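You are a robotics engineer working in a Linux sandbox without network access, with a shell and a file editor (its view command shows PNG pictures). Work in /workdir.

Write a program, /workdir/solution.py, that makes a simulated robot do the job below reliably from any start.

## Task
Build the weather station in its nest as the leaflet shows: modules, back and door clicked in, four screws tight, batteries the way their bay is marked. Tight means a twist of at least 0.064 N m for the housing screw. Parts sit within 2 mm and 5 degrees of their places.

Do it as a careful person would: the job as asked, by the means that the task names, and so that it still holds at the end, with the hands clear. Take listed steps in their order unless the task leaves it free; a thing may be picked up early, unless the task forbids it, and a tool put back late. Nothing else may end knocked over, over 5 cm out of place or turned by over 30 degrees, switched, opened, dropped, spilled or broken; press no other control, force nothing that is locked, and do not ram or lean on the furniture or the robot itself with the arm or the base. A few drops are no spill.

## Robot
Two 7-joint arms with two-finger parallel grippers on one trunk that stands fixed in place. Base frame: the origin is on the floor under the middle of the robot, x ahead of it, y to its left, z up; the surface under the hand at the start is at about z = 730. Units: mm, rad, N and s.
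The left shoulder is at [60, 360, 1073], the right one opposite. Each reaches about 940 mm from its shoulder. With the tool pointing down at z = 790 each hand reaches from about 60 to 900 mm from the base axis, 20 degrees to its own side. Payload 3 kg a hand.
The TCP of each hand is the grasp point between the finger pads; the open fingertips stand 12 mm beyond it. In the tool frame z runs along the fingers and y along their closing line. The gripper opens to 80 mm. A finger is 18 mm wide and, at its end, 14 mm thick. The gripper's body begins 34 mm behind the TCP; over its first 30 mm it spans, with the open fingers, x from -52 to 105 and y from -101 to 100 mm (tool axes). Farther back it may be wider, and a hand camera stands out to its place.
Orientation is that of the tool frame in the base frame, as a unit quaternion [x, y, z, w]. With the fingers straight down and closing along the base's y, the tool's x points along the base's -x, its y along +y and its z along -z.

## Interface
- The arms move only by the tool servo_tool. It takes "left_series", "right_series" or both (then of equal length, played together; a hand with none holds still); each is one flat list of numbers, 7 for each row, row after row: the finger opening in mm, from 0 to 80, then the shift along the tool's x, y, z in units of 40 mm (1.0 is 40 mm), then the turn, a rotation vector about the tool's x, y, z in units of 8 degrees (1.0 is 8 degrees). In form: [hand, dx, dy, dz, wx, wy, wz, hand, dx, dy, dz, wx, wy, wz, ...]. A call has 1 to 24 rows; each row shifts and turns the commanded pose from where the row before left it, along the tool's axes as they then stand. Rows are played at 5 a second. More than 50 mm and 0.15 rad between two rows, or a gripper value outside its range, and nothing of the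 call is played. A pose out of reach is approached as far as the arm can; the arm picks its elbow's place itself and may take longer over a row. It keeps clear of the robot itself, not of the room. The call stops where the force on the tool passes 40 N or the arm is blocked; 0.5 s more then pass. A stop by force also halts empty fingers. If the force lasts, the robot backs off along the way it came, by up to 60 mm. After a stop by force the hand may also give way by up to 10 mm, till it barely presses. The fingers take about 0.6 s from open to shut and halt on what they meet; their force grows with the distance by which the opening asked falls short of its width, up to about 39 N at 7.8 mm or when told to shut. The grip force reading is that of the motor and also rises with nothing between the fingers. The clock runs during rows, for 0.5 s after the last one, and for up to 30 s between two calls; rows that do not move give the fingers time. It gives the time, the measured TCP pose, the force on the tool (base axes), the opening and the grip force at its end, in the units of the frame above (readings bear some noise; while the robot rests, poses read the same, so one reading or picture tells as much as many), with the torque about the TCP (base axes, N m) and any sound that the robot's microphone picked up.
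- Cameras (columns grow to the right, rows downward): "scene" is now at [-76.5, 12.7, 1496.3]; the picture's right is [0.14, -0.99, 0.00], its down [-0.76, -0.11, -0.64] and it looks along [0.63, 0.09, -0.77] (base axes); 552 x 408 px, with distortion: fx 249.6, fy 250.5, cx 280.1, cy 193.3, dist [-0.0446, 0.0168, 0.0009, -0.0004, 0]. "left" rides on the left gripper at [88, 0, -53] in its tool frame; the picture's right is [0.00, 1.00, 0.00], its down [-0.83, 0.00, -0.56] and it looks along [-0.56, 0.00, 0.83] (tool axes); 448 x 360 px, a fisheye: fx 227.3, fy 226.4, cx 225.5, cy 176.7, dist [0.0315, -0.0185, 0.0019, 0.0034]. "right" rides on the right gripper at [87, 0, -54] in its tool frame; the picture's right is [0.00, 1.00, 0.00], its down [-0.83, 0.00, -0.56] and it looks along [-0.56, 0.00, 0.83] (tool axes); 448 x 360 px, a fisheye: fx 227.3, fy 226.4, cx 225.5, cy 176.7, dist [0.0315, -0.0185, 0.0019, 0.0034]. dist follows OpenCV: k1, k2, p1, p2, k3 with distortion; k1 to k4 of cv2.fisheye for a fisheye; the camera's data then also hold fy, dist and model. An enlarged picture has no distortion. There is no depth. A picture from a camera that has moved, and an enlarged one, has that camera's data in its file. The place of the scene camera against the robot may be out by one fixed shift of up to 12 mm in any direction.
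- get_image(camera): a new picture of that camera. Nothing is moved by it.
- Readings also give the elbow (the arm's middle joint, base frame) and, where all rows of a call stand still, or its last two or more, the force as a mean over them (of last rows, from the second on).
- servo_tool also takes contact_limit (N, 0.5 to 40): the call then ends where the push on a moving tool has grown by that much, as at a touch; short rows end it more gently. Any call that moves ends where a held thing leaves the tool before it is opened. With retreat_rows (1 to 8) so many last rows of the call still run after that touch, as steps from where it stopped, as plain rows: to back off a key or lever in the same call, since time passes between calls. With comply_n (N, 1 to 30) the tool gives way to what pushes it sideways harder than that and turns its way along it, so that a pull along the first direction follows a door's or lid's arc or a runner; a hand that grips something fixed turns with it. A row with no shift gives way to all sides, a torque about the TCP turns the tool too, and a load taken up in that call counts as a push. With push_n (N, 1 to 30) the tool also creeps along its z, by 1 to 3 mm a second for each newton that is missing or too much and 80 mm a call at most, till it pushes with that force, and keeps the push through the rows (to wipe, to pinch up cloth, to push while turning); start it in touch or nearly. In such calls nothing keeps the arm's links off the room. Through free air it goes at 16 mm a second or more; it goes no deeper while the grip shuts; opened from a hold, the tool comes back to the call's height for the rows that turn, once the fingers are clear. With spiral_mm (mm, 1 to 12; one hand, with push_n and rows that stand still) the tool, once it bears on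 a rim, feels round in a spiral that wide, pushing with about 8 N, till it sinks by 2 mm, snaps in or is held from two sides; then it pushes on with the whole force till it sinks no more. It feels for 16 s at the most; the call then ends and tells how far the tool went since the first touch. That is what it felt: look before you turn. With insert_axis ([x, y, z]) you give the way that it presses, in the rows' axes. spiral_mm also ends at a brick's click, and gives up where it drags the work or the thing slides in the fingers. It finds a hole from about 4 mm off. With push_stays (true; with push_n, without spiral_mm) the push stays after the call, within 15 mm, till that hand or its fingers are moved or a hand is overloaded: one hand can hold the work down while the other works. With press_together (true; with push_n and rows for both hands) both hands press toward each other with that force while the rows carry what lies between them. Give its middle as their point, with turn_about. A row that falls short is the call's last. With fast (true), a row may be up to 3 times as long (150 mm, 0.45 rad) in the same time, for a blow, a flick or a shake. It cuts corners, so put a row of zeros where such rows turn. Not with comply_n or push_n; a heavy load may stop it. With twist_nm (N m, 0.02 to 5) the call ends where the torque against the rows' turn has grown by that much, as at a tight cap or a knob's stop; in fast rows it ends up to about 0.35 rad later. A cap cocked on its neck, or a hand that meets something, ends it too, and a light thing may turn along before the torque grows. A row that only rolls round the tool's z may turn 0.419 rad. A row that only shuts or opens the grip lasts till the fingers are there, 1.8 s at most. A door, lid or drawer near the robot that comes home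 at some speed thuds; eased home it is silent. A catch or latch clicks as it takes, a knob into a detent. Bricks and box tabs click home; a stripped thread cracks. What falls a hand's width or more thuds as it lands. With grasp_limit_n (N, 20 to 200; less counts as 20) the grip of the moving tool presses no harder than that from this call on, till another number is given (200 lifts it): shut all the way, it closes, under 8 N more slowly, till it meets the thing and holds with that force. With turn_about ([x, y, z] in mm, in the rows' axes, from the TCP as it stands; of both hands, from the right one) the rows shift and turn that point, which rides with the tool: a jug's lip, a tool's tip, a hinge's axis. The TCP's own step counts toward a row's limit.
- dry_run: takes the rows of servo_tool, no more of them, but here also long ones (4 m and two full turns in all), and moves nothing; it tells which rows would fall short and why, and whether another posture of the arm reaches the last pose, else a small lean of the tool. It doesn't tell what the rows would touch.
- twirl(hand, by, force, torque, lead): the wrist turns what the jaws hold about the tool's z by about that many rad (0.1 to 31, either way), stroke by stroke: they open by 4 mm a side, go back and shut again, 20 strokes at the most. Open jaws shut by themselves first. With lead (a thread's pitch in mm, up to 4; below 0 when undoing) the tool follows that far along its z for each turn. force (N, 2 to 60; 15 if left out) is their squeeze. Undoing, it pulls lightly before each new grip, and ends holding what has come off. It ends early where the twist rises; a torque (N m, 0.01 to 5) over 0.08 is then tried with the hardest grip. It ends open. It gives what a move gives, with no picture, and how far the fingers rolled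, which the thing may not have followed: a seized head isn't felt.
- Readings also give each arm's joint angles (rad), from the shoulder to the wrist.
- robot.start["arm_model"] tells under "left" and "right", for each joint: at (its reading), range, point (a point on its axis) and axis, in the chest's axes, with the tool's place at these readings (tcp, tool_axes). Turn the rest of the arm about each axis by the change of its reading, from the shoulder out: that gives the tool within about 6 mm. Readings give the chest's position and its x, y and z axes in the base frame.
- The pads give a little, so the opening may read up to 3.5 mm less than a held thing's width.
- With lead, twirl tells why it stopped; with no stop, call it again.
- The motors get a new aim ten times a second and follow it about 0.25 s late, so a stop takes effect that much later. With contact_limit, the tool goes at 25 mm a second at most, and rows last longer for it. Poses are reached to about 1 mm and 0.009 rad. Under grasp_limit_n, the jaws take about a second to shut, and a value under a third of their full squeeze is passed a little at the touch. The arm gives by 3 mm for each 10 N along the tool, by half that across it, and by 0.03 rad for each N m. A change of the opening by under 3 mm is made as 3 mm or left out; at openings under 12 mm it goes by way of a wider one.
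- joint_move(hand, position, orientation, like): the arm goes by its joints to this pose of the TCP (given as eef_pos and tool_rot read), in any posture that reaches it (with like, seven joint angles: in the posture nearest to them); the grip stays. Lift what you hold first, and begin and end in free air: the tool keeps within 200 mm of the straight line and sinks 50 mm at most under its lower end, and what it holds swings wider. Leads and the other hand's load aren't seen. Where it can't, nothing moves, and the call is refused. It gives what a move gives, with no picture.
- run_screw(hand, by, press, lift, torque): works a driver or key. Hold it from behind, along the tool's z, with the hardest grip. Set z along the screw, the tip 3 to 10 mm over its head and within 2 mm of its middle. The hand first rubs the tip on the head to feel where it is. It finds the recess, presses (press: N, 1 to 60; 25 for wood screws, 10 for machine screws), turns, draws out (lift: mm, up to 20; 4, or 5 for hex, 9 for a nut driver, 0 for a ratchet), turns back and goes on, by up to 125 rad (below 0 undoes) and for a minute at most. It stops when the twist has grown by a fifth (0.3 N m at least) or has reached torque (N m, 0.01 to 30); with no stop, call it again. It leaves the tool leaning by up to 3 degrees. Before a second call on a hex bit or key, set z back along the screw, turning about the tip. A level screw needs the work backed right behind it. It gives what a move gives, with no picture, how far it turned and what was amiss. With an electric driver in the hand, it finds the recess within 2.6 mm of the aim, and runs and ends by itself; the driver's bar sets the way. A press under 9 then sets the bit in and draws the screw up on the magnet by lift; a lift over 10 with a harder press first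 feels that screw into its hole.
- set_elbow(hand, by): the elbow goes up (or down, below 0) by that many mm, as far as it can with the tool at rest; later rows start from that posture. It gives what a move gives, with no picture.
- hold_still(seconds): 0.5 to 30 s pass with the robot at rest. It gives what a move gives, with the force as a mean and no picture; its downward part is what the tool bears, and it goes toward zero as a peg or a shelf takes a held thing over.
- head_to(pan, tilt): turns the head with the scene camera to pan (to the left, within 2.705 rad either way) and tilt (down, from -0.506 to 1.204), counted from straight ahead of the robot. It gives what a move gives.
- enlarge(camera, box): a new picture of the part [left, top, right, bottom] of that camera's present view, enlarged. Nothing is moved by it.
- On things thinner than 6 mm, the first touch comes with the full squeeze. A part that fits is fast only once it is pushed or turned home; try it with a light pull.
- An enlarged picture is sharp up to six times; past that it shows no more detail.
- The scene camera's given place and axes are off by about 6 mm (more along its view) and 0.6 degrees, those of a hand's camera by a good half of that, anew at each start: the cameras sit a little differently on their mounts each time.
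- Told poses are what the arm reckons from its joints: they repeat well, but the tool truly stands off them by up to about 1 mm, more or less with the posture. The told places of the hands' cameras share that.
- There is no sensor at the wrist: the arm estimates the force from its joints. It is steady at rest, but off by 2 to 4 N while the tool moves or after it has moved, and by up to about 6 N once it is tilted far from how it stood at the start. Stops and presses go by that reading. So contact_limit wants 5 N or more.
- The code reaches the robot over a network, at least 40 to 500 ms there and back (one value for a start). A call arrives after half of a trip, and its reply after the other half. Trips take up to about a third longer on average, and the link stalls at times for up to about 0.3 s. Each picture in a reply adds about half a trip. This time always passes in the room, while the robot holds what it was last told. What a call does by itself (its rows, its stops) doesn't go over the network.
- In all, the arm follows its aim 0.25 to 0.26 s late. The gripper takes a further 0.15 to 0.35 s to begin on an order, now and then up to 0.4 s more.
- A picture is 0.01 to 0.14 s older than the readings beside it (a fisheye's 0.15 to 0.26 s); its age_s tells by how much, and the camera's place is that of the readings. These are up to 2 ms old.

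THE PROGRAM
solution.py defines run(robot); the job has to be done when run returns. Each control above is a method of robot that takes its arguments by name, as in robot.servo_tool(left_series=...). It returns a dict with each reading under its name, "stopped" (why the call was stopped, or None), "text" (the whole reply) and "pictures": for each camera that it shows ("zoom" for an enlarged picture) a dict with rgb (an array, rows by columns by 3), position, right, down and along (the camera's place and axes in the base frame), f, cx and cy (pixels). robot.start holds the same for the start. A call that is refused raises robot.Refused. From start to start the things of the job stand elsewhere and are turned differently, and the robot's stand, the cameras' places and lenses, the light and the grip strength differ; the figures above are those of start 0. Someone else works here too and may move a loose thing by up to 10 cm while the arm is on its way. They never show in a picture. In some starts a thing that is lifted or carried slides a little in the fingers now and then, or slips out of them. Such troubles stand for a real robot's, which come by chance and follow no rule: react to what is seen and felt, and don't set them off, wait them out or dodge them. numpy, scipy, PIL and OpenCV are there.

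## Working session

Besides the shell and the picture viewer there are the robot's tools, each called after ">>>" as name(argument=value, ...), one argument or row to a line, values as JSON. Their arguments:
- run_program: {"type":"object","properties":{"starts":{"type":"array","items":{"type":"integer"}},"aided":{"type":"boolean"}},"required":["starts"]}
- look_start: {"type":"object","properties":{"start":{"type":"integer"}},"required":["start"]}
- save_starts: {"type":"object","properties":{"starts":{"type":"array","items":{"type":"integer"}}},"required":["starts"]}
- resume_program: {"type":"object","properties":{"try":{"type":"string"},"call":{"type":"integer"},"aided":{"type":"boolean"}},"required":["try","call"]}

Start 0 reads:
time: 0.0
left_eef_pos: [489.7, 234.4, 992.0]
left_tool_rot: [0.0, 1.0, 0.0, 0.0]
left_contact_force: [0.0, 0.0, 0.0]
left_wrist_torque: [0.0, 0.0, 0.0]
left_opening: 80.1
left_gripper_force: 0.1
left_joint angles: [0.173, -0.19, 0.112, 2.506, 0.03, 0.824, 0.262]
left_elbow: [79.0, 347.1, 1399.1]
right_eef_pos: [504.7, -178.3, 1046.6]
right_tool_rot: [0.0, 1.0, 0.0, 0.0]
right_contact_force: [0.0, 0.0, 0.0]
right_wrist_torque: [0.0, 0.0, 0.0]
right_opening: 80.1
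right_gripper_force: 0.1
right_joint angles: [0.288, -0.173, 0.098, 2.332, 0.021, 0.983, 0.372]
right_elbow: [83.0, -345.1, 1397.9]
chest position: [-0.2, 0.1, 1073.2]
chest axes: [[1.0, 0.0, 0.0], [0.0, 1.0, 0.0], [0.0, 0.0, 1.0]]
head pan, tilt: [0.145, 0.874]
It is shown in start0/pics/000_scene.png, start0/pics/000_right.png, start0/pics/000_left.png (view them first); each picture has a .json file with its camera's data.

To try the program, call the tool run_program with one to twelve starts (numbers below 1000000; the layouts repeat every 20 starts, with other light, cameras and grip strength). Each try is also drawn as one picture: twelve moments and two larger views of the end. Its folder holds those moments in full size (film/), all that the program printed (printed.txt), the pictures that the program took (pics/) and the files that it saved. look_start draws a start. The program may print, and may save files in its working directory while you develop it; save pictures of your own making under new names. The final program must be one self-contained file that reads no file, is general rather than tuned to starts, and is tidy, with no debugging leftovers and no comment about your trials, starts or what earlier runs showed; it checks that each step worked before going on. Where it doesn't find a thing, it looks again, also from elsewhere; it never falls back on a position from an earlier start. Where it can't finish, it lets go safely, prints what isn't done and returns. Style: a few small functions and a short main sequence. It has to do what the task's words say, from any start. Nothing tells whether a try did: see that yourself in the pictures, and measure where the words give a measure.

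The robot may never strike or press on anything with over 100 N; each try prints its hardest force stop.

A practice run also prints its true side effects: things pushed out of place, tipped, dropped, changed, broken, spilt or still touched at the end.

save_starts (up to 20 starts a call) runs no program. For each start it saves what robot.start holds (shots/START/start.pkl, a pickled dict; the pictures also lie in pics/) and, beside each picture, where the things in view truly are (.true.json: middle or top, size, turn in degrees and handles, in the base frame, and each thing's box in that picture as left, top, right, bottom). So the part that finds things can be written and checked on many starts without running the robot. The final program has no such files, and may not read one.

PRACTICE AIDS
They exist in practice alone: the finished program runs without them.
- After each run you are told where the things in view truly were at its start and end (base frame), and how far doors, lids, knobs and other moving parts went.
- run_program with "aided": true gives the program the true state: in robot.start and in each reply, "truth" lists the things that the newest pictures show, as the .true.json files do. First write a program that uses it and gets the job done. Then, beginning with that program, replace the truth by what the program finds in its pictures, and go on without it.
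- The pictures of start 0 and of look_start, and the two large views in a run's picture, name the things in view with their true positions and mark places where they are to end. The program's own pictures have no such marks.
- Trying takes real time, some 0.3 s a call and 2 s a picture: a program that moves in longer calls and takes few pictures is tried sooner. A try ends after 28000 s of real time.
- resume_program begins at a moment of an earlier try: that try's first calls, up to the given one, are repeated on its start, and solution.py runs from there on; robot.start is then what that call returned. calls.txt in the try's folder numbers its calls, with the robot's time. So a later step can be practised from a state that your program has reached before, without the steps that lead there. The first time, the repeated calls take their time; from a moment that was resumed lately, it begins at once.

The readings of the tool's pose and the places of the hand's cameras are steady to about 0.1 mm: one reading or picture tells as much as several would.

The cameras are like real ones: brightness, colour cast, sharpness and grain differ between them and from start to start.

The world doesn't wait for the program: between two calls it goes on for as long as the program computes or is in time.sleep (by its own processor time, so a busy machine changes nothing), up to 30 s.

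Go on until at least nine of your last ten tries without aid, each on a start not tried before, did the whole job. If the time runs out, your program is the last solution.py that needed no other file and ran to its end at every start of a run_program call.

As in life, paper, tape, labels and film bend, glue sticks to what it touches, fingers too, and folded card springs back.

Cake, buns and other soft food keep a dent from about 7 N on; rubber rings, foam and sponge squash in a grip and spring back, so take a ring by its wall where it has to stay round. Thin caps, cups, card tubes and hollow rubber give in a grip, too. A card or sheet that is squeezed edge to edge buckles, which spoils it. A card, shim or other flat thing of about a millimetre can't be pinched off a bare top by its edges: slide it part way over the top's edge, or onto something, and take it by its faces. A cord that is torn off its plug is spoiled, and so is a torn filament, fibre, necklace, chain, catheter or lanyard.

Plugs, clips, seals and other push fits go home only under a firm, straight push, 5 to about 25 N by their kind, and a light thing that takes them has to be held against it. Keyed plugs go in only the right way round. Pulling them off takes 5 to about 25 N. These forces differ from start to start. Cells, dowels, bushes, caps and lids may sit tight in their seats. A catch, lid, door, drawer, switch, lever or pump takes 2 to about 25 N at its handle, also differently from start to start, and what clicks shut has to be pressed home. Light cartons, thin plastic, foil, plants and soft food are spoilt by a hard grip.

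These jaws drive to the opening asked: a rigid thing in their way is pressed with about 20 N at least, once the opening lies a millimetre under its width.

```bash
cd /workdir; ls -laR . | head -60; cat start0/pics/*.json | head -200; nproc; free -g; python3 -V
```

```text
.:
total 16
drwxr-xr-x  4 agent agent 4096 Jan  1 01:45 .
drwxr-xr-x 22 root  root  4096 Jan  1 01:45 ..
drwxr-xr-x  2 agent agent 4096 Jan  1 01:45 pics
drwxr-xr-x  3 agent agent 4096 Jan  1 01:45 start0

./pics:
total 8
drwxr-xr-x 2 agent agent 4096 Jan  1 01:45 .
drwxr-xr-x 4 agent agent 4096 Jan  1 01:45 ..

./start0:
total 12
drwxr-xr-x 3 agent agent 4096 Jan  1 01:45 .
drwxr-xr-x 4 agent agent 4096 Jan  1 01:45 ..
drwxr-xr-x 2 agent agent 4096 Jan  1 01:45 pics

./start0/pics:
total 832
drwxr-xr-x 2 agent agent   4096 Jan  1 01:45 .
drwxr-xr-x 3 agent agent   4096 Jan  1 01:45 ..
-rw-r--r-- 1 agent agent    267 Jan  1  1970 000_left.json
-rw-r--r-- 1 agent agent 252379 Jan  1  1970 000_left.png
-rw-r--r-- 1 agent agent    269 Jan  1  1970 000_right.json
-rw-r--r-- 1 agent agent 266069 Jan  1  1970 000_right.png
-rw-r--r-- 1 agent agent    273 Jan  1  1970 000_scene.json
-rw-r--r-- 1 agent agent 307258 Jan  1  1970 000_scene.png
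{"position": [402.3, 234.7, 1044.7], "right": [0.0002, 1.0, 0.0002], "down": [0.8272, -0.0002, 0.562], "along": [0.562, 0.0002, -0.8272], "f": 227.3, "cx": 225.5, "cy": 176.7, "fy": 226.4, "dist": [0.0315, -0.0185, 0.0019, 0.0034], "model": "fisheye", "age_s": 0.221}{"position": [417.8, -178.0, 1102.5], "right": [0.0004, 1.0, 0.0011], "down": [0.8279, -0.001, 0.5609], "along": [0.5609, 0.0008, -0.8279], "f": 227.3, "cx": 225.5, "cy": 176.7, "fy": 226.4, "dist": [0.0315, -0.0185, 0.0019, 0.0034], "model": "fisheye", "age_s": 0.193}{"position": [-76.5, 12.7, 1496.3], "right": [0.1445, -0.9895, 0.0], "down": [-0.759, -0.1108, -0.6416], "along": [0.6348, 0.0927, -0.7671], "f": 249.6, "cx": 280.1, "cy": 193.3, "fy": 250.5, "dist": [-0.0446, 0.0168, 0.0009, -0.0004, 0], "model": "radial", "age_s": 0.056}2
               total        used        free      shared  buff/cache   available
Mem:               3           0           3           0           0           3
Swap:              0           0           0
Python 3.13.15
```

View /workdir/start0/pics/000_scene.png

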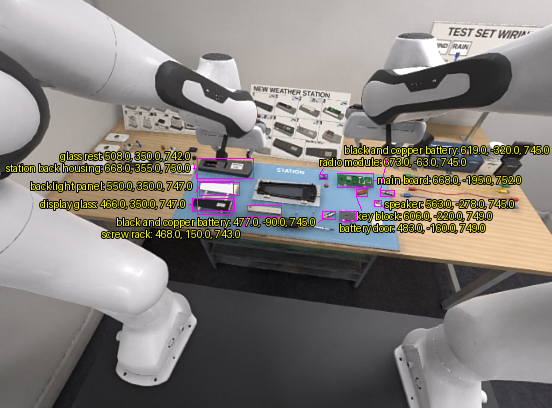

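View /workdir/start0/pics/000_right.png

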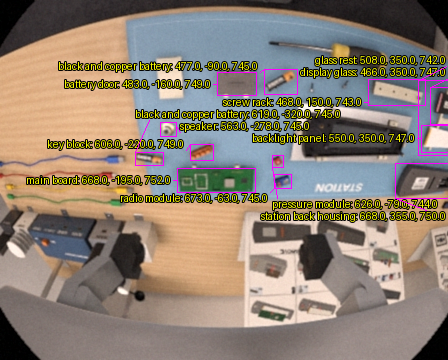

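View /workdir/start0/pics/000_left.png

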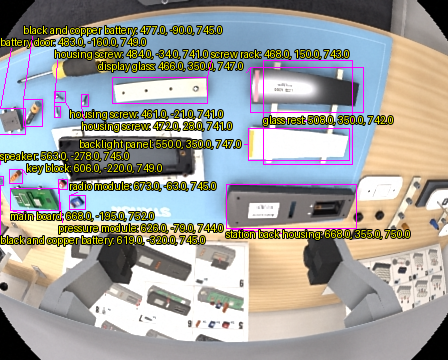

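>>> save_starts(
  starts=[0,1,2,3,4,5,6,7,8,9,10,11,12,13,14,15,16,17,18,19],
)

```text
shots/0: start.pkl, pics/000_scene.true.json, pics/000_right.true.json, pics/000_left.true.json
shots/1: start.pkl, pics/000_scene.true.json, pics/000_right.true.json, pics/000_left.true.json
shots/2: start.pkl, pics/000_scene.true.json, pics/000_right.true.json, pics/000_left.true.json
shots/3: start.pkl, pics/000_scene.true.json, pics/000_right.true.json, pics/000_left.true.json
shots/4: start.pkl, pics/000_scene.true.json, pics/000_right.true.json, pics/000_left.true.json
shots/5: start.pkl, pics/000_scene.true.json, pics/000_right.true.json, pics/000_left.true.json
shots/6: start.pkl, pics/000_scene.true.json, pics/000_right.true.json, pics/000_left.true.json
shots/7: start.pkl, pics/000_scene.true.json, pics/000_right.true.json, pics/000_left.true.json
shots/8: start.pkl, pics/000_scene.true.json, pics/000_right.true.json, pics/000_left.true.json
shots/9: start.pkl, pics/000_scene.true.json, pics/000_right.true.json, pics/000_left.true.json
shots/10: start.pkl, pics/000_scene.true.json, pics/000_right.true.json, pics/000_left.true.json
shots/11: start.pkl, pics/000_scene.true.json, pics/000_right.true.json, pics/000_left.true.json
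shots/12: start.pkl, pics/000_scene.true.json, pics/000_right.true.json, pics/000_left.true.json
shots/13: start.pkl, pics/000_scene.true.json, pics/000_right.true.json, pics/000_left.true.json
shots/14: start.pkl, pics/000_scene.true.json, pics/000_right.true.json, pics/000_left.true.json
shots/15: start.pkl, pics/000_scene.true.json, pics/000_right.true.json, pics/000_left.true.json
shots/16: start.pkl, pics/000_scene.true.json, pics/000_right.true.json, pics/000_left.true.json
shots/17: start.pkl, pics/000_scene.true.json, pics/000_right.true.json, pics/000_left.true.json
shots/18: start.pkl, pics/000_scene.true.json, pics/000_right.true.json, pics/000_left.true.json
shots/19: start.pkl, pics/000_scene.true.json, pics/000_right.true.json, pics/000_left.true.json
```

>>> look_start(
  start=1,
)

```text
time: 0.0
left_eef_pos: [598.3, 273.7, 1088.5]
left_tool_rot: [0.0, 1.0, 0.0, 0.0]
left_contact_force: [0.0, 0.0, 0.0]
left_wrist_torque: [0.0, 0.0, 0.0]
left_opening: 79.9
left_gripper_force: 0.0
left_joint angles: [0.115, -0.019, 0.044, 2.046, 0.0, 1.115, 0.159]
left_elbow: [134.9, 347.9, 1391.0]
right_eef_pos: [566.7, -189.3, 1053.5]
right_tool_rot: [0.0, 1.0, 0.0, 0.0]
right_contact_force: [0.0, 0.0, 0.0]
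right_wrist_torque: [0.0, 0.0, 0.0]
right_opening: 79.9
right_gripper_force: 0.0
right_joint angles: [0.251, -0.021, 0.073, 2.142, 0.002, 1.021, 0.323]
right_elbow: [132.4, -335.0, 1391.0]
chest position: [-0.1, -0.1, 1073.2]
chest axes: [[1.0, 0.0004, 0.0], [-0.0004, 1.0, 0.0], [0.0, 0.0, 1.0]]
head pan, tilt: [0.059, 0.833]
pictures: runs/002_start1/pics/000_scene.png, runs/002_start1/pics/000_right.png, runs/002_start1/pics/000_left.png
```

```bash
cd /workdir; ls -R shots/0 runs; cat shots/0/pics/000_scene.true.json; echo; cat shots/0/pics/000_left.true.json; python3 -c "
import pickle
d=pickle.load(open('shots/0/start.pkl','rb'))
for k,v in d.items():
    if k!='pictures': print(k,':',v)
for k,v in d['pictures'].items():
    print(k,{a:(b.shape if a=='rgb' else b) for a,b in v.items()})
"; pip list 2>/dev/null
```

```text
runs:
002_start1

runs/002_start1:
pics

runs/002_start1/pics:
000_left.json
000_left.png
000_right.json
000_right.png
000_scene.json
000_scene.png

shots/0:
pics
start.pkl

shots/0/pics:
000_left.json
000_left.png
000_left.true.json
000_right.json
000_right.png
000_right.true.json
000_scene.json
000_scene.png
000_scene.true.json
{"time_s": 0.0, "things": [{"name": "display glass", "centre": [466.0, 350.0, 747.0], "size": [154.0, 50.0, 3.0], "yaw": -90.0, "tilt": 0, "foot_top_z": [746.0, 749.0], "box": [192, 198, 234, 211]}, {"name": "backlight panel", "centre": [550.0, 350.0, 747.0], "size": [154.0, 50.0, 3.0], "yaw": -90.0, "tilt": 0, "foot_top_z": [746.0, 749.0], "box": [199, 182, 239, 195]}, {"name": "speaker", "centre": [563.0, -278.0, 745.0], "size": [26.0, 26.0, 14.0], "yaw": -109.0, "tilt": 0, "foot_top_z": [738.0, 751.0], "box": [374, 200, 381, 206]}, {"name": "main board", "centre": [668.0, -195.0, 752.0], "size": [146.0, 55.0, 12.0], "yaw":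 -90.0, "tilt": 0, "foot_top_z": [746.0, 758.0], "box": [337, 173, 373, 187]}, {"name": "key block", "centre": [606.0, -220.0, 749.0], "size": [12.0, 40.0, 21.0], "yaw": 24.0, "tilt": 0, "foot_top_z": [738.0, 759.0], "box": [356, 189, 367, 196]}, {"name": "radio module", "centre": [673.0, -63.0, 745.0], "size": [18.0, 30.0, 14.0], "yaw": -158.0, "tilt": 0, "foot_top_z": [738.0, 752.0], "box": [319, 174, 327, 179]}, {"name": "pressure module", "centre": [626.0, -79.0, 744.0], "size": [14.0, 14.0, 12.0], "yaw": 35.0, "tilt": 0, "foot_top_z": [738.0, 750.0]}, {"name": "station back housing", "centre": [668.0, 355.0, 750.0], "size": [235.0, 85.0, 24.0], "yaw": -90.0, "tilt": 0, "foot_top_z": [738.0, 762.0], "box": [197, 158, 253, 178]}, {"name": "housing screw", "centre": [461.0, -21.0, 741.0], "size": [7.0, 7.0, 16.0], "yaw": 53.0, "tilt": 80, "foot_top_z": [736.0, 746.0]}, {"name": "housing screw", "centre": [472.0, 28.0, 741.0], "size": [7.0, 7.0, 16.0], "yaw": 149.0, "tilt": 80, "foot_top_z": [736.0, 746.0]}, {"name": "housing screw", "centre": [484.0, -34.0, 741.0], "size": [7.0, 7.0, 16.0], "yaw": 178.0, "tilt": 80, "foot_top_z": [736.0, 746.0]}, {"name": "battery door", "centre": [483.0, -160.0, 749.0], "size": [59.0, 38.0, 6.0], "yaw": -90.0, "tilt": 0, "foot_top_z": [746.0, 751.0], "box": [339, 211, 356, 221]}, {"name": "black and copper battery", "centre": [477.0, -90.0, 745.0], "size": [50.0, 14.0, 14.0], "yaw": 123.0, "tilt": 0, "foot_top_z": [738.0, 752.0], "box": [322, 211, 335, 219]}, {"name": "black and copper battery", "centre": [619.0, -320.0, 745.0], "size": [50.0, 14.0, 14.0], "yaw": 78.0, "tilt": 0, "foot_top_z": [738.0, 752.0], "box": [380, 190, 394, 196]}, {"name": "screw rack", "centre": [468.0, 150.0, 743.0], "size": [24.0, 128.0, 11.0], "yaw": 0.0,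 "tilt": 0, "foot_top_z": [738.0, 749.0], "box": [247, 205, 281, 216]}, {"name": "glass rest", "centre": [508.0, 350.0, 742.0], "size": [98.0, 150.0, 8.0], "yaw": -90.0, "tilt": 0, "foot_top_z": [738.0, 746.0], "box": [197, 181, 233, 214]}]}
{"time_s": 0.0, "things": [{"name": "display glass", "centre": [466.0, 350.0, 747.0], "size": [154.0, 50.0, 3.0], "yaw": -90.0, "tilt": 0, "foot_top_z": [746.0, 749.0], "box": [250, 67, 363, 112]}, {"name": "backlight panel", "centre": [550.0, 350.0, 747.0], "size": [154.0, 50.0, 3.0], "yaw": -90.0, "tilt": 0, "foot_top_z": [746.0, 749.0], "box": [248, 128, 349, 160]}, {"name": "speaker", "centre": [563.0, -278.0, 745.0], "size": [26.0, 26.0, 14.0], "yaw": -109.0, "tilt": 0, "foot_top_z": [738.0, 751.0], "box": [-9, 153, 0, 164]}, {"name": "main board", "centre": [668.0, -195.0, 752.0], "size": [146.0, 55.0, 12.0], "yaw": -90.0, "tilt": 0, "foot_top_z": [746.0, 758.0], "box": [10, 188, 59, 210]}, {"name": "key block", "centre": [606.0, -220.0, 749.0], "size": [12.0, 40.0, 21.0], "yaw": 24.0, "tilt": 0, "foot_top_z": [738.0, 759.0], "box": [9, 169, 22, 183]}, {"name": "radio module", "centre": [673.0, -63.0, 745.0], "size": [18.0, 30.0, 14.0], "yaw": -158.0, "tilt": 0, "foot_top_z": [738.0, 752.0], "box": [69, 195, 85, 209]}, {"name": "pressure module", "centre": [626.0, -79.0, 744.0], "size": [14.0, 14.0, 12.0], "yaw": 35.0, "tilt": 0, "foot_top_z": [738.0, 750.0], "box": [58, 179, 67, 189]}, {"name": "station back housing", "centre": [668.0, 355.0, 750.0], "size": [235.0, 85.0, 24.0], "yaw": -90.0, "tilt": 0, "foot_top_z": [738.0, 762.0], "box": [226, 184, 356, 228]}, {"name": "housing screw", "centre": [461.0, -21.0, 741.0], "size": [7.0, 7.0, 16.0], "yaw": 53.0, "tilt": 80, "foot_top_z": [736.0, 746.0], "box": [54, 91, 65, 102]},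 {"name": "housing screw", "centre": [472.0, 28.0, 741.0], "size": [7.0, 7.0, 16.0], "yaw": 149.0, "tilt": 80, "foot_top_z": [736.0, 746.0], "box": [81, 94, 88, 106]}, {"name": "housing screw", "centre": [484.0, -34.0, 741.0], "size": [7.0, 7.0, 16.0], "yaw": 178.0, "tilt": 80, "foot_top_z": [736.0, 746.0], "box": [54, 106, 60, 117]}, {"name": "battery door", "centre": [483.0, -160.0, 749.0], "size": [59.0, 38.0, 6.0], "yaw": -90.0, "tilt": 0, "foot_top_z": [746.0, 751.0], "box": [-3, 108, 25, 134]}, {"name": "black and copper battery", "centre": [477.0, -90.0, 745.0], "size": [50.0, 14.0, 14.0], "yaw": 123.0, "tilt": 0, "foot_top_z": [738.0, 752.0], "box": [23, 99, 42, 126]}, {"name": "black and copper battery", "centre": [619.0, -320.0, 745.0], "size": [50.0, 14.0, 14.0], "yaw": 78.0, "tilt": 0, "foot_top_z": [738.0, 752.0], "box": [-12, 176, 3, 185]}, {"name": "screw rack", "centre": [468.0, 150.0, 743.0], "size": [24.0, 128.0, 11.0], "yaw": 0.0, "tilt": 0, "foot_top_z": [738.0, 749.0], "box": [112, 77, 207, 103]}, {"name": "glass rest", "centre": [508.0, 350.0, 742.0], "size": [98.0, 150.0, 8.0], "yaw": -90.0, "tilt": 0, "foot_top_z": [738.0, 746.0], "box": [263, 60, 352, 164]}]}stopped : None
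text : time: 0.0
left_eef_pos: [489.7, 234.4, 992.0]
left_tool_rot: [0.0, 1.0, 0.0, 0.0]
left_contact_force: [0.0, 0.0, 0.0]
left_wrist_torque: [0.0, 0.0, 0.0]
left_opening: 80.1
left_gripper_force: 0.1
left_joint angles: [0.173, -0.19, 0.112, 2.506, 0.03, 0.824, 0.262]
left_elbow: [79.0, 347.1, 1399.1]
right_eef_pos: [504.7, -178.3, 1046.6]
right_tool_rot: [0.0, 1.0, 0.0, 0.0]
right_contact_force: [0.0, 0.0, 0.0]
right_wrist_torque: [0.0, 0.0, 0.0]
right_opening: 80.1
right_gripper_force: 0.1
right_joint angles: [0.288, -0.173, 0.098, 2.332, 0.021, 0.983, 0.372]
right_elbow: [83.0, -345.1, 1397.9]
chest position: [-0.2, 0.1, 1073.2]
chest axes: [[1.0, 0.0, 0.0], [0.0, 1.0, 0.0], [0.0, 0.0, 1.0]]
head pan, tilt: [0.145, 0.874]
time : 0.0
left_eef_pos : [489.7, 234.4, 992.0]
left_tool_rot : [0.0, 1.0, 0.0, 0.0]
left_contact_force : [0.0, 0.0, 0.0]
left_wrist_torque : [0.0, 0.0, 0.0]
left_opening : 80.1
left_gripper_force : 0.1
left_joint angles : [0.173, -0.19, 0.112, 2.506, 0.03, 0.824, 0.262]
left_elbow : [79.0, 347.1, 1399.1]
right_eef_pos : [504.7, -178.3, 1046.6]
right_tool_rot : [0.0, 1.0, 0.0, 0.0]
right_contact_force : [0.0, 0.0, 0.0]
right_wrist_torque : [0.0, 0.0, 0.0]
right_opening : 80.1
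right_gripper_force : 0.1
right_joint angles : [0.288, -0.173, 0.098, 2.332, 0.021, 0.983, 0.372]
right_elbow : [83.0, -345.1, 1397.9]
chest position : [-0.2, 0.1, 1073.2]
chest axes : [[1.0, 0.0, 0.0], [0.0, 1.0, 0.0], [0.0, 0.0, 1.0]]
head pan, tilt : [0.145, 0.874]
arm_model : {'left': {'at': [0.17226, -0.19094, 0.1117, 2.50664, 0.02897, 0.82414, 0.26197], 'range': [[-2.86234, 2.86234], [-1.72788, 1.72788], [-2.86234, 2.86234], [0.10472, 3.03687], [-2.86234, 2.86234], [-0.57596, 3.12414], [-3.64774, 2.07694]], 'point': [[60.0, 360.0, 0.0], [60.0, 360.0, 0.0], [0.9, 370.3, 310.3], [78.7, 347.4, 325.8], [404.5, 257.5, 125.8], [404.5, 257.5, 125.8], [489.6, 234.6, 18.9]], 'axis': [[0.0, 0.0, -1.0], [0.1714, 0.9852, 0.0], [0.1869, -0.0325, -0.9818], [0.278, 0.9603, 0.0211], [-0.7094, 0.1905, 0.6786], [0.2592, 0.9658, -0.0002], [-0.0008, 0.0004, 1.0]], 'slides': [False, False, False, False, False, False, False], 'tcp': [489.7, 234.6, -81.1], 'tool_axes': [[-1.0, 0.0002, -0.0008], [0.0002, 1.0, -0.0004], [0.0008, -0.0004, -1.0]]}, 'right': {'at': [0.28711, -0.17296, 0.09721, 2.33141, 0.02094, 0.98297, 0.37176], 'range': [[-2.86234, 2.86234], [-1.72788, 1.72788], [-2.86234, 2.86234], [0.10472, 3.03687], [-2.86234, 2.86234], [-0.57596, 3.12414], [-3.64774, 2.07694]], 'point': [[60.0, -360.0, 0.0], [60.0, -360.0, 0.0], [7.8, -375.4, 311.3], [83.1, -344.8, 325.4], [422.8, -210.6, 181.0], [422.8, -210.6, 181.0], [504.7, -178.6, 73.9]], 'axis': [[0.0, 0.0, 1.0], [-0.2832, 0.9591, 0.0], [-0.1651, -0.0488, 0.9851], [-0.3736, 0.9274, -0.0167], [0.7751, 0.3022, -0.5549], [-0.3629, 0.9318, 0.0007], [-0.0006, 0.0005, -1.0]], 'slides': [False, False, False, False, False, False, False], 'tcp': [504.7, -178.5, -26.1], 'tool_axes': [[-1.0, 0.0003, 0.0006], [0.0003, 1.0, 0.0005], [-0.0006,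 0.0005, -1.0]]}}
scene {'position': array([ -76.5,   12.7, 1496.3]), 'right': array([ 0.1445, -0.9895,  0.    ]), 'down': array([-0.759 , -0.1108, -0.6416]), 'along': array([ 0.6348,  0.0927, -0.7671]), 'f': 249.6, 'cx': 280.1, 'cy': 193.3, 'fy': 250.5, 'dist': array([-0.0446,  0.0168,  0.0009, -0.0004,  0.    ]), 'model': 'radial', 'age_s': 0.056, 'rgb': (408, 552, 3)}
right {'position': array([ 417.8, -178. , 1102.5]), 'right': array([4.0e-04, 1.0e+00, 1.1e-03]), 'down': array([ 0.8279, -0.001 ,  0.5609]), 'along': array([ 5.609e-01,  8.000e-04, -8.279e-01]), 'f': 227.3, 'cx': 225.5, 'cy': 176.7, 'fy': 226.4, 'dist': array([ 0.0315, -0.0185,  0.0019,  0.0034]), 'model': 'fisheye', 'age_s': 0.193, 'rgb': (360, 448, 3)}
left {'position': array([ 402.3,  234.7, 1044.7]), 'right': array([2.e-04, 1.e+00, 2.e-04]), 'down': array([ 8.272e-01, -2.000e-04,  5.620e-01]), 'along': array([ 5.620e-01,  2.000e-04, -8.272e-01]), 'f': 227.3, 'cx': 225.5, 'cy': 176.7, 'fy': 226.4, 'dist': array([ 0.0315, -0.0185,  0.0019,  0.0034]), 'model': 'fisheye', 'age_s': 0.221, 'rgb': (360, 448, 3)}
```

View /workdir/runs/002_start1/pics/000_scene.png

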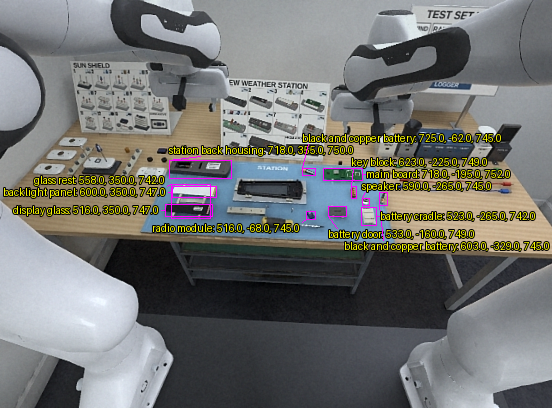

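```bash
cd /workdir; python3 -c "
import json,pickle
for s in range(20):
    T={}
    for c in ['scene','left','right']:
        for t in json.load(open(f'shots/{s}/pics/000_{c}.true.json'))['things']:
            T[(t['name'],tuple(t['centre']))]=t
    d=pickle.load(open(f'shots/{s}/start.pkl','rb'))
    print('---',s,d['left_eef_pos'],d['right_eef_pos'],d['head pan, tilt'],d['chest position'])
    for k in sorted(T):
        t=T[k]
        print('   ',t['name'],t['centre'],t['size'] if s<1 or 'cradle' in t['name'] else '',t['yaw'],t['tilt'],{a:b for a,b in t.items() if a not in ('name','centre','size','yaw','tilt','box','foot_top_z')} or '')
" > truth.txt; head -150 truth.txt; awk '{$1=$1};1' truth.txt | sed 's/\[.*//' | sort | uniq -c | sort -rn | head -40
```

```text
--- 0 [489.7, 234.4, 992.0] [504.7, -178.3, 1046.6] [0.145, 0.874] [-0.2, 0.1, 1073.2]
    backlight panel [550.0, 350.0, 747.0] [154.0, 50.0, 3.0] -90.0 0 
    battery door [483.0, -160.0, 749.0] [59.0, 38.0, 6.0] -90.0 0 
    black and copper battery [477.0, -90.0, 745.0] [50.0, 14.0, 14.0] 123.0 0 
    black and copper battery [619.0, -320.0, 745.0] [50.0, 14.0, 14.0] 78.0 0 
    display glass [466.0, 350.0, 747.0] [154.0, 50.0, 3.0] -90.0 0 
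    glass rest [508.0, 350.0, 742.0] [98.0, 150.0, 8.0] -90.0 0 
    housing screw [461.0, -21.0, 741.0] [7.0, 7.0, 16.0] 53.0 80 
    housing screw [472.0, 28.0, 741.0] [7.0, 7.0, 16.0] 149.0 80 
    housing screw [484.0, -34.0, 741.0] [7.0, 7.0, 16.0] 178.0 80 
    key block [606.0, -220.0, 749.0] [12.0, 40.0, 21.0] 24.0 0 
    main board [668.0, -195.0, 752.0] [146.0, 55.0, 12.0] -90.0 0 
    pressure module [626.0, -79.0, 744.0] [14.0, 14.0, 12.0] 35.0 0 
    radio module [673.0, -63.0, 745.0] [18.0, 30.0, 14.0] -158.0 0 
    screw rack [468.0, 150.0, 743.0] [24.0, 128.0, 11.0] 0.0 0 
    speaker [563.0, -278.0, 745.0] [26.0, 26.0, 14.0] -109.0 0 
    station back housing [668.0, 355.0, 750.0] [235.0, 85.0, 24.0] -90.0 0 
--- 1 [598.3, 273.7, 1088.5] [566.7, -189.3, 1053.5] [0.059, 0.833] [-0.1, -0.1, 1073.2]
    backlight panel [600.0, 350.0, 747.0]  -90.0 0 
    battery cradle [523.0, -265.0, 742.0] [40.0, 68.0, 8.0] -90.0 0 
    battery door [533.0, -160.0, 749.0]  -90.0 0 
    black and copper battery [603.0, -329.0, 745.0]  155.0 0 
    black and copper battery [725.0, -62.0, 745.0]  65.0 0 
    circuit board rest [718.0, -195.0, 742.0]  -90.0 0 
    cover rest [533.0, -160.0, 742.0]  -90.0 0 
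    display glass [516.0, 350.0, 747.0]  -90.0 0 
    glass rest [558.0, 350.0, 742.0]  -90.0 0 
    housing screw [518.0, 201.0, 750.0]  -90.0 0 
    key block [623.0, -225.0, 749.0]  -90.0 0 
    main board [718.0, -195.0, 752.0]  -90.0 0 
    pressure module [794.0, -195.0, 737.0]  163.0 90 
    radio module [516.0, -68.0, 745.0]  117.0 0 
    speaker [590.0, -265.0, 745.0]  125.0 0 
    station back housing [718.0, 355.0, 750.0]  -90.0 0 
--- 2 [617.1, 159.7, 1052.0] [472.0, -316.6, 1039.0] [-0.084, 0.899] [0.2, -0.0, 1073.2]
    backlight panel [500.0, 300.0, 747.0]  -90.0 0 
    battery cradle [423.0, -315.0, 742.0] [40.0, 68.0, 8.0] -90.0 0 
    battery door [433.0, -210.0, 749.0]  -90.0 0 
    black and copper battery [355.0, -204.0, 745.0]  -46.0 0 
    black and copper battery [665.0, -108.0, 745.0]  3.0 0 
    display glass [416.0, 300.0, 747.0]  -90.0 0 
    housing screw [411.0, -52.0, 741.0]  -157.0 80 
    housing screw [418.0, 117.0, 750.0]  -90.0 0 
    housing screw [436.0, -50.0, 741.0]  97.0 80 
    housing screw [442.0, 31.0, 741.0]  162.0 80 
    key block [531.0, -260.0, 749.0]  -80.0 0 
    main board [618.0, -245.0, 752.0]  -90.0 0 
    pressure module [374.0, -392.0, 737.0]  -179.0 90 
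    radio module [406.0, -400.0, 741.0]  6.0 16 
    speaker [506.0, -340.0, 745.0]  28.0 0 
    station back housing [670.0, 335.0, 747.0]  8.0 2 
--- 3 [515.0, 52.0, 991.2] [542.9, -381.2, 986.1] [-0.173, 0.846] [0.1, -0.1, 1072.9]
    backlight panel [600.0, 200.0, 747.0]  -90.0 0 
    battery cradle [523.0, -415.0, 742.0] [40.0, 68.0, 8.0] -90.0 0 
    battery door [533.0, -310.0, 749.0]  -90.0 0 
    black and copper battery [504.0, -482.0, 745.0]  176.0 0 
    black and copper battery [581.0, -304.0, 745.0]  -76.0 0 
    display glass [516.0, 200.0, 747.0]  -90.0 0 
    housing screw [518.0, 17.0, 750.0]  -90.0 0 
    housing screw [518.0, 51.0, 750.0]  -90.0 0 
    housing screw [521.0, -137.0, 741.0]  -173.0 80 
    housing screw [534.0, -98.0, 741.0]  -123.0 80 
    key block [592.0, -415.0, 749.0]  -157.0 0 
    main board [718.0, -345.0, 752.0]  -90.0 0 
    pressure module [443.0, -310.0, 744.0]  -33.0 0 
    radio module [733.0, -68.0, 745.0]  61.0 0 
    speaker [638.0, -434.0, 745.0]  -113.0 0 
    station back housing [718.0, 205.0, 750.0]  -90.0 0 
--- 4 [544.8, 132.6, 1058.0] [490.9, -282.5, 1007.3] [-0.105, 0.819] [0.0, -0.2, 1072.9]
    backlight panel [650.0, 250.0, 747.0]  -90.0 0 
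    battery cradle [573.0, -365.0, 742.0] [40.0, 68.0, 8.0] -90.0 0 
    battery door [583.0, -260.0, 749.0]  -90.0 0 
    black and copper battery [584.0, -423.0, 745.0]  148.0 0 
    black and copper battery [706.0, -259.0, 745.0]  107.0 0 
    cover rest [583.0, -260.0, 742.0]  -90.0 0 
    cross screwdriver [518.0, -110.0, 753.0]  -90.0 0 {'handles': [[518.0, -53.0, 753.0]]}
    display glass [566.0, 250.0, 747.0]  -90.0 0 
    glass rest [608.0, 250.0, 742.0]  -90.0 0 
    key block [644.0, -337.0, 749.0]  -179.0 0 
    main board [768.0, -295.0, 752.0]  -90.0 0 
    pressure module [781.0, -404.0, 744.0]  37.0 0 
    radio module [799.0, -1.0, 745.0]  -24.0 0 
    screw rack [568.0, 50.0, 743.0]  0.0 0 
    speaker [673.0, -385.0, 745.0]  -90.0 0 
    station back housing [768.0, 255.0, 750.0]  -90.0 0 
--- 5 [515.0, 5.1, 1053.5] [427.7, -375.9, 1014.3] [-0.131, 0.803] [-0.1, 0.1, 1073.0]
    backlight panel [650.0, 200.0, 747.0]  -90.0 0 
    battery cradle [573.0, -415.0, 742.0] [40.0, 68.0, 8.0] -90.0 0 
    battery door [583.0, -310.0, 749.0]  -90.0 0 
    black and copper battery [524.0, -315.0, 745.0]  122.0 0 
    black and copper battery [633.0, -320.0, 745.0]  -115.0 0 
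    cover rest [583.0, -310.0, 742.0]  -90.0 0 
    cross screwdriver [518.0, -160.0, 753.0]  -90.0 0 {'handles': [[518.0, -103.0, 753.0]]}
    display glass [566.0, 200.0, 747.0]  -90.0 0 
    key block [673.0, -375.0, 749.0]  -90.0 0 
    main board [768.0, -345.0, 752.0]  -90.0 0 
    pressure module [630.0, -497.0, 736.0]  -70.0 0 
    radio module [806.0, -80.0, 745.0]  -81.0 0 
    screw rack [568.0, 0.0, 743.0]  0.0 0 
    speaker [701.0, -419.0, 745.0]  100.0 0 
    station back housing [830.0, 264.0, 748.0]  176.0 3 
    station front housing [668.0, -75.0, 761.0]  -90.0 0 
--- 6 [647.5, 152.4, 1025.8] [428.3, -285.2, 1010.4] [-0.119, 0.829] [-0.2, -0.0, 1073.0]
    backlight panel [600.0, 250.0, 747.0]  -90.0 0 
    battery door [533.0, -260.0, 749.0]  -90.0 0 
    black and copper battery [577.0, -465.0, 737.0]  128.0 16 
    black and copper battery [734.0, -152.0, 745.0]  -158.0 0 
    cover rest [533.0, -260.0, 742.0]  -90.0 0 
    display glass [516.0, 250.0, 747.0]  -90.0 0 
    housing screw [507.0, -70.0, 741.0]  -119.0 80 
    housing screw [509.0, -146.0, 741.0]  136.0 80 
    housing screw [518.0, 101.0, 750.0]  -90.0 0 
    housing screw [535.0, -136.0, 741.0]  -154.0 80 
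    key block [602.0, -357.0, 749.0]  -32.0 0 
    main board [718.0, -295.0, 752.0]  -90.0 0 
    pressure module [430.0, -394.0, 744.0]  147.0 0 
    radio module [785.0, -270.0, 743.0]  140.0 23 
    speaker [646.0, -362.0, 745.0]  107.0 0 
    station back housing [718.0, 255.0, 750.0]  -90.0 0 
--- 7 [533.5, 275.5, 1057.8] [468.4, -233.1, 1074.5] [0.106, 0.86] [-0.0, -0.0, 1073.0]
    backlight panel [600.0, 350.0, 747.0]  -90.0 0 
    battery cradle [523.0, -265.0, 742.0] [40.0, 68.0, 8.0] -90.0 0 
    battery door [533.0, -160.0, 749.0]  -90.0 0 
    black and copper battery [445.0, -218.0, 745.0]  9.0 0 
    black and copper battery [455.0, -287.0, 745.0]  121.0 0 
    cover rest [533.0, -160.0, 742.0]  -90.0 0 
    display glass [516.0, 350.0, 747.0]  -90.0 0 
    glass rest [558.0, 350.0, 742.0]  -90.0 0 
    housing screw [506.0, 11.0, 741.0]  174.0 80 
    key block [623.0, -225.0, 749.0]  -90.0 0 
    main board [718.0, -195.0, 752.0]  -90.0 0 
    pressure module [772.0, -27.0, 744.0]  145.0 0 
    radio module [762.0, 93.0, 745.0]  -33.0 0 
    screw rack [518.0, 150.0, 743.0]  0.0 0 
    speaker [623.0, -285.0, 745.0]  -90.0 0 
    station back housing [718.0, 355.0, 750.0]  -90.0 0 
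--- 8 [478.0, 82.2, 1025.4] [539.3, -405.7, 1064.3] [-0.182, 0.817] [0.0, 0.1, 1072.9]
    backlight panel [650.0, 200.0, 747.0]  -90.0 0 
    battery cradle [573.0, -415.0, 742.0] [40.0, 68.0, 8.0] -90.0 0 
    battery door [583.0, -310.0, 749.0]  -90.0 0 
    black and copper battery [509.0, -356.0, 745.0]  -130.0 0 
    black and copper battery [711.0, -389.0, 745.0]  -88.0 0 
    cover rest [583.0, -310.0, 742.0]  -90.0 0 
    cross screwdriver [518.0, -160.0, 753.0]  -90.0 0 {'handles': [[518.0, -104.0, 753.0]]}
    display glass [566.0, 200.0, 747.0]  -90.0 0 
    glass rest [608.0, 200.0, 742.0]  -90.0 0 
    key block [644.0, -380.0, 749.0]  -76.0 0 
    main board [768.0, -345.0, 752.0]  -90.0 0 
    pressure module [506.0, -499.0, 737.0]  100.0 90 
    radio module [799.0, -105.0, 745.0]  54.0 0 
     49 housing screw 
     40 black and copper battery 
     20 station back housing 
     20 speaker 
     20 radio module 
     20 pressure module 
     20 main board 
     20 key block 
     20 display glass 
     20 battery door 
     20 backlight panel 
     12 cover rest 
     12 battery cradle 
      9 screw rack 
      9 glass rest 
      5 cross screwdriver 
      3 circuit board rest 
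      1 station front housing 
      1 --- 9 
      1 --- 8 
      1 --- 7 
      1 --- 6 
      1 --- 5 
      1 --- 4 
      1 --- 3 
      1 --- 2 
      1 --- 19 
      1 --- 18 
      1 --- 17 
      1 --- 16 
      1 --- 15 
      1 --- 14 
      1 --- 13 
      1 --- 12 
      1 --- 11 
      1 --- 10 
      1 --- 1 
      1 --- 0 
```

```bash
cd /workdir; cat > solution.py <<'E'
import numpy as np
def run(robot):
    r=robot.servo_tool(left_series=[80,0,1,0,0,0,0]*5,right_series=[80,0,-1,0,0,0,0]*5)
    print(r['text'])
    print(r.keys())
    r=robot.get_image(camera='scene')
    print(r['text'])
    for b in ([240,80,345,160],[245,85,300,125],[290,85,345,125],[245,115,300,155],[290,115,345,155],[110,70,220,140],[240,160,340,230],[320,160,420,230],[170,150,270,225]):
        r=robot.enlarge(camera='scene',box=b)
        print(r['text'])
        print({a:(b.shape if a=='rgb' else b) for a,b in r['pictures']['zoom'].items()})
E
```

```text
(no output)
```

>>> run_program(
  starts=[0],
  aided=true,
)

```text
start 0: the program ran to its end; ended at 6 s after 11 calls; force stops 0; side effects: none; picture: runs/003_start0/film.png
truly, at the start (base frame, mm): display glass middle [466.0, 350.0, 747.0], turned -90.0 degrees; backlight panel middle [550.0, 350.0, 747.0], turned -90.0 degrees; speaker middle [563.0, -278.0, 745.0], turned -109.0 degrees; main board middle [668.0, -195.0, 752.0], turned -90.0 degrees; key block middle [606.0, -220.0, 749.0], turned 24.0 degrees; radio module middle [673.0, -63.0, 745.0], turned -158.0 degrees; pressure module middle [626.0, -79.0, 744.0], turned 35.0 degrees; station back housing middle [668.0, 355.0, 750.0], turned -90.0 degrees; housing screw middle [461.0, -21.0, 741.0], turned 53.0 degrees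; housing screw middle [472.0, 28.0, 741.0], turned 149.0 degrees; housing screw middle [484.0, -34.0, 741.0], turned 178.0 degrees; battery door middle [483.0, -160.0, 749.0], turned -90.0 degrees; black and copper battery middle [477.0, -90.0, 745.0], turned 123.0 degrees; black and copper battery middle [619.0, -320.0, 745.0], turned 78.0 degrees; screw rack middle [468.0, 150.0, 743.0], turned 0.0 degrees; glass rest middle [508.0, 350.0, 742.0], turned -90.0 degrees
truly, at the end (base frame, mm): display glass middle [466.0, 350.0, 747.0], turned -90.0 degrees; backlight panel middle [550.0, 350.0, 747.0], turned -90.0 degrees; speaker middle [563.0, -278.0, 745.0], turned -109.0 degrees; main board middle [668.0, -195.0, 752.0], turned -90.0 degrees; key block middle [606.0, -220.0, 749.0], turned 24.0 degrees; radio module middle [673.0, -63.0, 745.0], turned -158.0 degrees; pressure module middle [626.0, -79.0, 744.0], turned 35.0 degrees; station back housing middle [668.0, 355.0, 750.0], turned -90.0 degrees; housing screw middle [468.0, 201.0, 750.0], turned -90.0 degrees; housing screw middle [461.0, -21.0, 741.0], turned 53.0 degrees; housing screw middle [472.0, 28.0, 741.0], turned 149.0 degrees; housing screw middle [484.0, -34.0, 741.0], turned 178.0 degrees; battery door middle [483.0, -160.0, 749.0], turned -90.0 degrees; black and copper battery middle [477.0, -90.0, 745.0], turned 123.0 degrees; black and copper battery middle [619.0, -320.0, 745.0], turned 78.0 degrees; glass rest middle [508.0, 350.0, 742.0], turned -90.0 degrees
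 1264.7, 'cx': 212.0, 'cy': 579.2, 'age_s': 0.043, 'rgb': (411, 552, 3)}
9.95 times; it has an f, cx and cy of its own
{'position': array([ -76.5,   12.7, 1496.3]), 'right': array([ 0.1445, -0.9895,  0.    ]), 'down': array([-0.759 , -0.1108, -0.6416]), 'along': array([ 0.6348,  0.0927, -0.7671]), 'f': 2483.2, 'cx': 352.2, 'cy': 1087.3, 'age_s': 0.038, 'rgb': (411, 552, 3)}
9.90 times; it has an f, cx and cy of its own
{'position': array([ -76.5,   12.7, 1496.3]), 'right': array([ 0.1445, -0.9895,  0.    ]), 'down': array([-0.759 , -0.1108, -0.6416]), 'along': array([ 0.6348,  0.0927, -0.7671]), 'f': 2471.7, 'cx': -98.2, 'cy': 1084.5, 'age_s': 0.039, 'rgb': (411, 552, 3)}
9.98 times; it has an f, cx and cy of its own
{'position': array([ -76.5,   12.7, 1496.3]), 'right': array([ 0.1445, -0.9895,  0.    ]), 'down': array([-0.759 , -0.1108, -0.6416]), 'along': array([ 0.6348,  0.0927, -0.7671]), 'f': 2491.0, 'cx': 352.4, 'cy': 787.8, 'age_s': 0.034, 'rgb': (411, 552, 3)}
9.95 times; it has an f, cx and cy of its own
{'position': array([ -76.5,   12.7, 1496.3]), 'right': array([ 0.1445, -0.9895,  0.    ]), 'down': array([-0.759 , -0.1108, -0.6416]), 'along': array([ 0.6348,  0.0927, -0.7671]), 'f': 2483.2, 'cx': -98.7, 'cy': 786.9, 'age_s': 0.039, 'rgb': (411, 552, 3)}
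4.85 times; it has an f, cx and cy of its own
{'position': array([ -76.5,   12.7, 1496.3]), 'right': array([ 0.1445, -0.9895,  0.    ]), 'down': array([-0.759 , -0.1108, -0.6416]), 'along': array([ 0.6348,  0.0927, -0.7671]), 'f': 1210.6, 'cx': 844.8, 'cy': 640.5, 'age_s': 0.031, 'rgb': (411, 552, 3)}
5.50 times; it has an f, cx and cy of its own
{'position': array([ -76.5,   12.7, 1496.3]), 'right': array([ 0.1445, -0.9895,  0.    ]), 'down': array([-0.759 , -0.1108, -0.6416]), 'along': array([ 0.6348,  0.0927, -0.7671]), 'f': 1373.9, 'cx': 220.9, 'cy': 196.1, 'age_s': 0.026, 'rgb': (411, 552, 3)}
5.42 times; it has an f, cx and cy of its own
{'position': array([ -76.5,   12.7, 1496.3]), 'right': array([ 0.1445, -0.9895,  0.    ]), 'down': array([-0.759 , -0.1108, -0.6416]), 'along': array([ 0.6348,  0.0927, -0.7671]), 'f': 1351.8, 'cx': -216.6, 'cy': 196.5, 'age_s': 0.037, 'rgb': (411, 552, 3)}
5.45 times; it has an f, cx and cy of its own
{'position': array([ -76.5,   12.7, 1496.3]), 'right': array([ 0.1445, -0.9895,  0.    ]), 'down': array([-0.759 , -0.1108, -0.6416]), 'along': array([ 0.6348,  0.0927, -0.7671]), 'f': 1360.1, 'cx': 606.1, 'cy': 237.5, 'age_s': 0.042, 'rgb': (411, 552, 3)}
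```

```bash
cd /workdir; ls -R runs/003_start0; head -c 3000 runs/003_start0/printed.txt; cat runs/003_start0/calls.txt
```

```text
runs/003_start0:
calls.txt
film
film.png
pics
printed.txt
solution.py

runs/003_start0/film:
00_0s.png
01_0s.png
02_0s.png
03_2s.png
04_2s.png
05_2s.png
06_2s.png
07_2s.png
08_2s.png
09_6s.png
10_6s.png
11_6s.png

runs/003_start0/pics:
000_left.json
000_left.png
000_right.json
000_right.png
000_scene.json
000_scene.png
002_scene.json
002_scene.png
003_zoom.json
003_zoom.png
004_zoom.json
004_zoom.png
005_zoom.json
005_zoom.png
006_zoom.json
006_zoom.png
007_zoom.json
007_zoom.png
008_zoom.json
008_zoom.png
009_zoom.json
009_zoom.png
010_zoom.json
010_zoom.png
011_zoom.json
011_zoom.png
time: 1.8
left_eef_pos: [489.2, 434.9, 991.7]
left_tool_rot: [0.0, 1.0, -0.001, 0.0]
left_contact_force: [-1.7, -0.8, 0.5]
left_wrist_torque: [-0.12, -0.33, 0.08]
left_opening: 80.1
left_gripper_force: 0.0
left_joint angles: [-0.024, -0.227, -0.15, 2.543, -0.044, 0.822, -0.141]
left_elbow: [68.1, 372.9, 1399.1]
right_eef_pos: [504.1, -379.5, 1046.3]
right_tool_rot: [0.0, 1.0, 0.001, 0.0]
right_contact_force: [-1.1, 1.2, -0.8]
right_wrist_torque: [-0.01, -0.15, 0.11]
right_opening: 80.1
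right_gripper_force: 0.1
right_joint angles: [0.105, -0.283, -0.143, 2.443, -0.045, 0.979, -0.009]
right_elbow: [52.1, -373.1, 1399.0]
left joints allow a turn about the tool's z of: [4.189, -2.269]
right joints allow a turn about the tool's z of: [2.094, -4.363]
chest position: [-0.2, 0.1, 1073.2]
chest axes: [[1.0, 0.0, 0.0], [0.0, 1.0, 0.0], [0.0, 0.0, 1.0]]
head pan, tilt: [0.145, 0.874]
dict_keys(['stopped', 'text', 'time', 'left_eef_pos', 'left_tool_rot', 'left_contact_force', 'left_wrist_torque', 'left_opening', 'left_gripper_force', 'left_joint angles', 'left_elbow', 'right_eef_pos', 'right_tool_rot', 'right_contact_force', 'right_wrist_torque', 'right_opening', 'right_gripper_force', 'right_joint angles', 'right_elbow', "left joints allow a turn about the tool's z of", "right joints allow a turn about the tool's z of", 'chest position', 'chest axes', 'head pan, tilt', 'truth', 'pictures'])
taken
5.07 times; it has an f, cx and cy of its own
{'position': array([ -76.5,   12.7, 1496.3]), 'right': array([ 0.1445, -0.9895,  0.    ]), 'down': array([-0.759 , -0.1108, -0.6416]), 'along': array([ 0.6348,  0.0927, -0.7671]), 'f': 1264.7, 'cx': 212.0, 'cy': 579.2, 'age_s': 0.043, 'rgb': (411, 552, 3)}
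9.95 times; it has an f, cx and cy of its own
{'position': array([ -76.5,   12.7, 1496.3]), 'right': array([ 0.1445, -0.9895,  0.    ]), 'down': array([-0.759 , -0.1108, -0.6416]), 'along': array([ 0.6348,  0.0927, -0.7671]), 'f': 2483.2, 'cx': 352.2, 'cy': 1087.3, 'age_s': 0.038, 'rgb': (411, 552, 3)}
9.90 times; it has an f, cx and cy of its own
{'position': array([ -76.5,   12.7, 1496.3]), 'right': array([ 0.1445, -0.9895,  0.    ]), 'down': array([-0.759 , -0.1108, -0.6416]), 'along': array([ 0.6348,  0.0927, -0.7671]), 'f': 2471.7, 'cx': -98.2, 'cy': 1084.5, 'age_s': 0.039, 'rgb': (411, 552, 3)}
9.98 times; it has an f, cx and cy of its own
{'position': array([ -76.5,   12.7, 1496.3]), 'right': array([ 0.1445, -0.9895,  0.    ]), 'down': array([-0.759 , -0.1108, -0.6416]), 'along': array([ 0.6348,  0.0927, -0.7671]), 'f': 2491.0, 'cx': 352.4, 'cy': 787.8, 'age_s': 0.034, 'rgb': (411, 552, 3)}
9.95 times; it has an f, cx and cy of its own
{'position': array([ -76.5,   12.7, 1496.3]), 'right': array([ 0.1445, -0.9895,  0.    ]), 'down': array([-0.759 , -0.1108, -0.6416]), 'along': array([ 0.6348,  0.0927, -0.7671]), 'f': 2483.2, 'cx': -98.7, 'cy': 786.9, 'age_s': 0.039, 'rgb': (411, 552, 3)}
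4.85 times; it has an f, cx and cy of its own
{'position': array([ -76.5, 1 1.8 s servo_tool
2 2.1 s get_image
3 2.5 s enlarge
4 3.0 s enlarge
5 3.4 s enlarge
6 3.9 s enlarge
7 4.3 s enlarge
8 4.8 s enlarge
9 5.2 s enlarge
10 5.7 s enlarge
11 6.1 s enlarge
```

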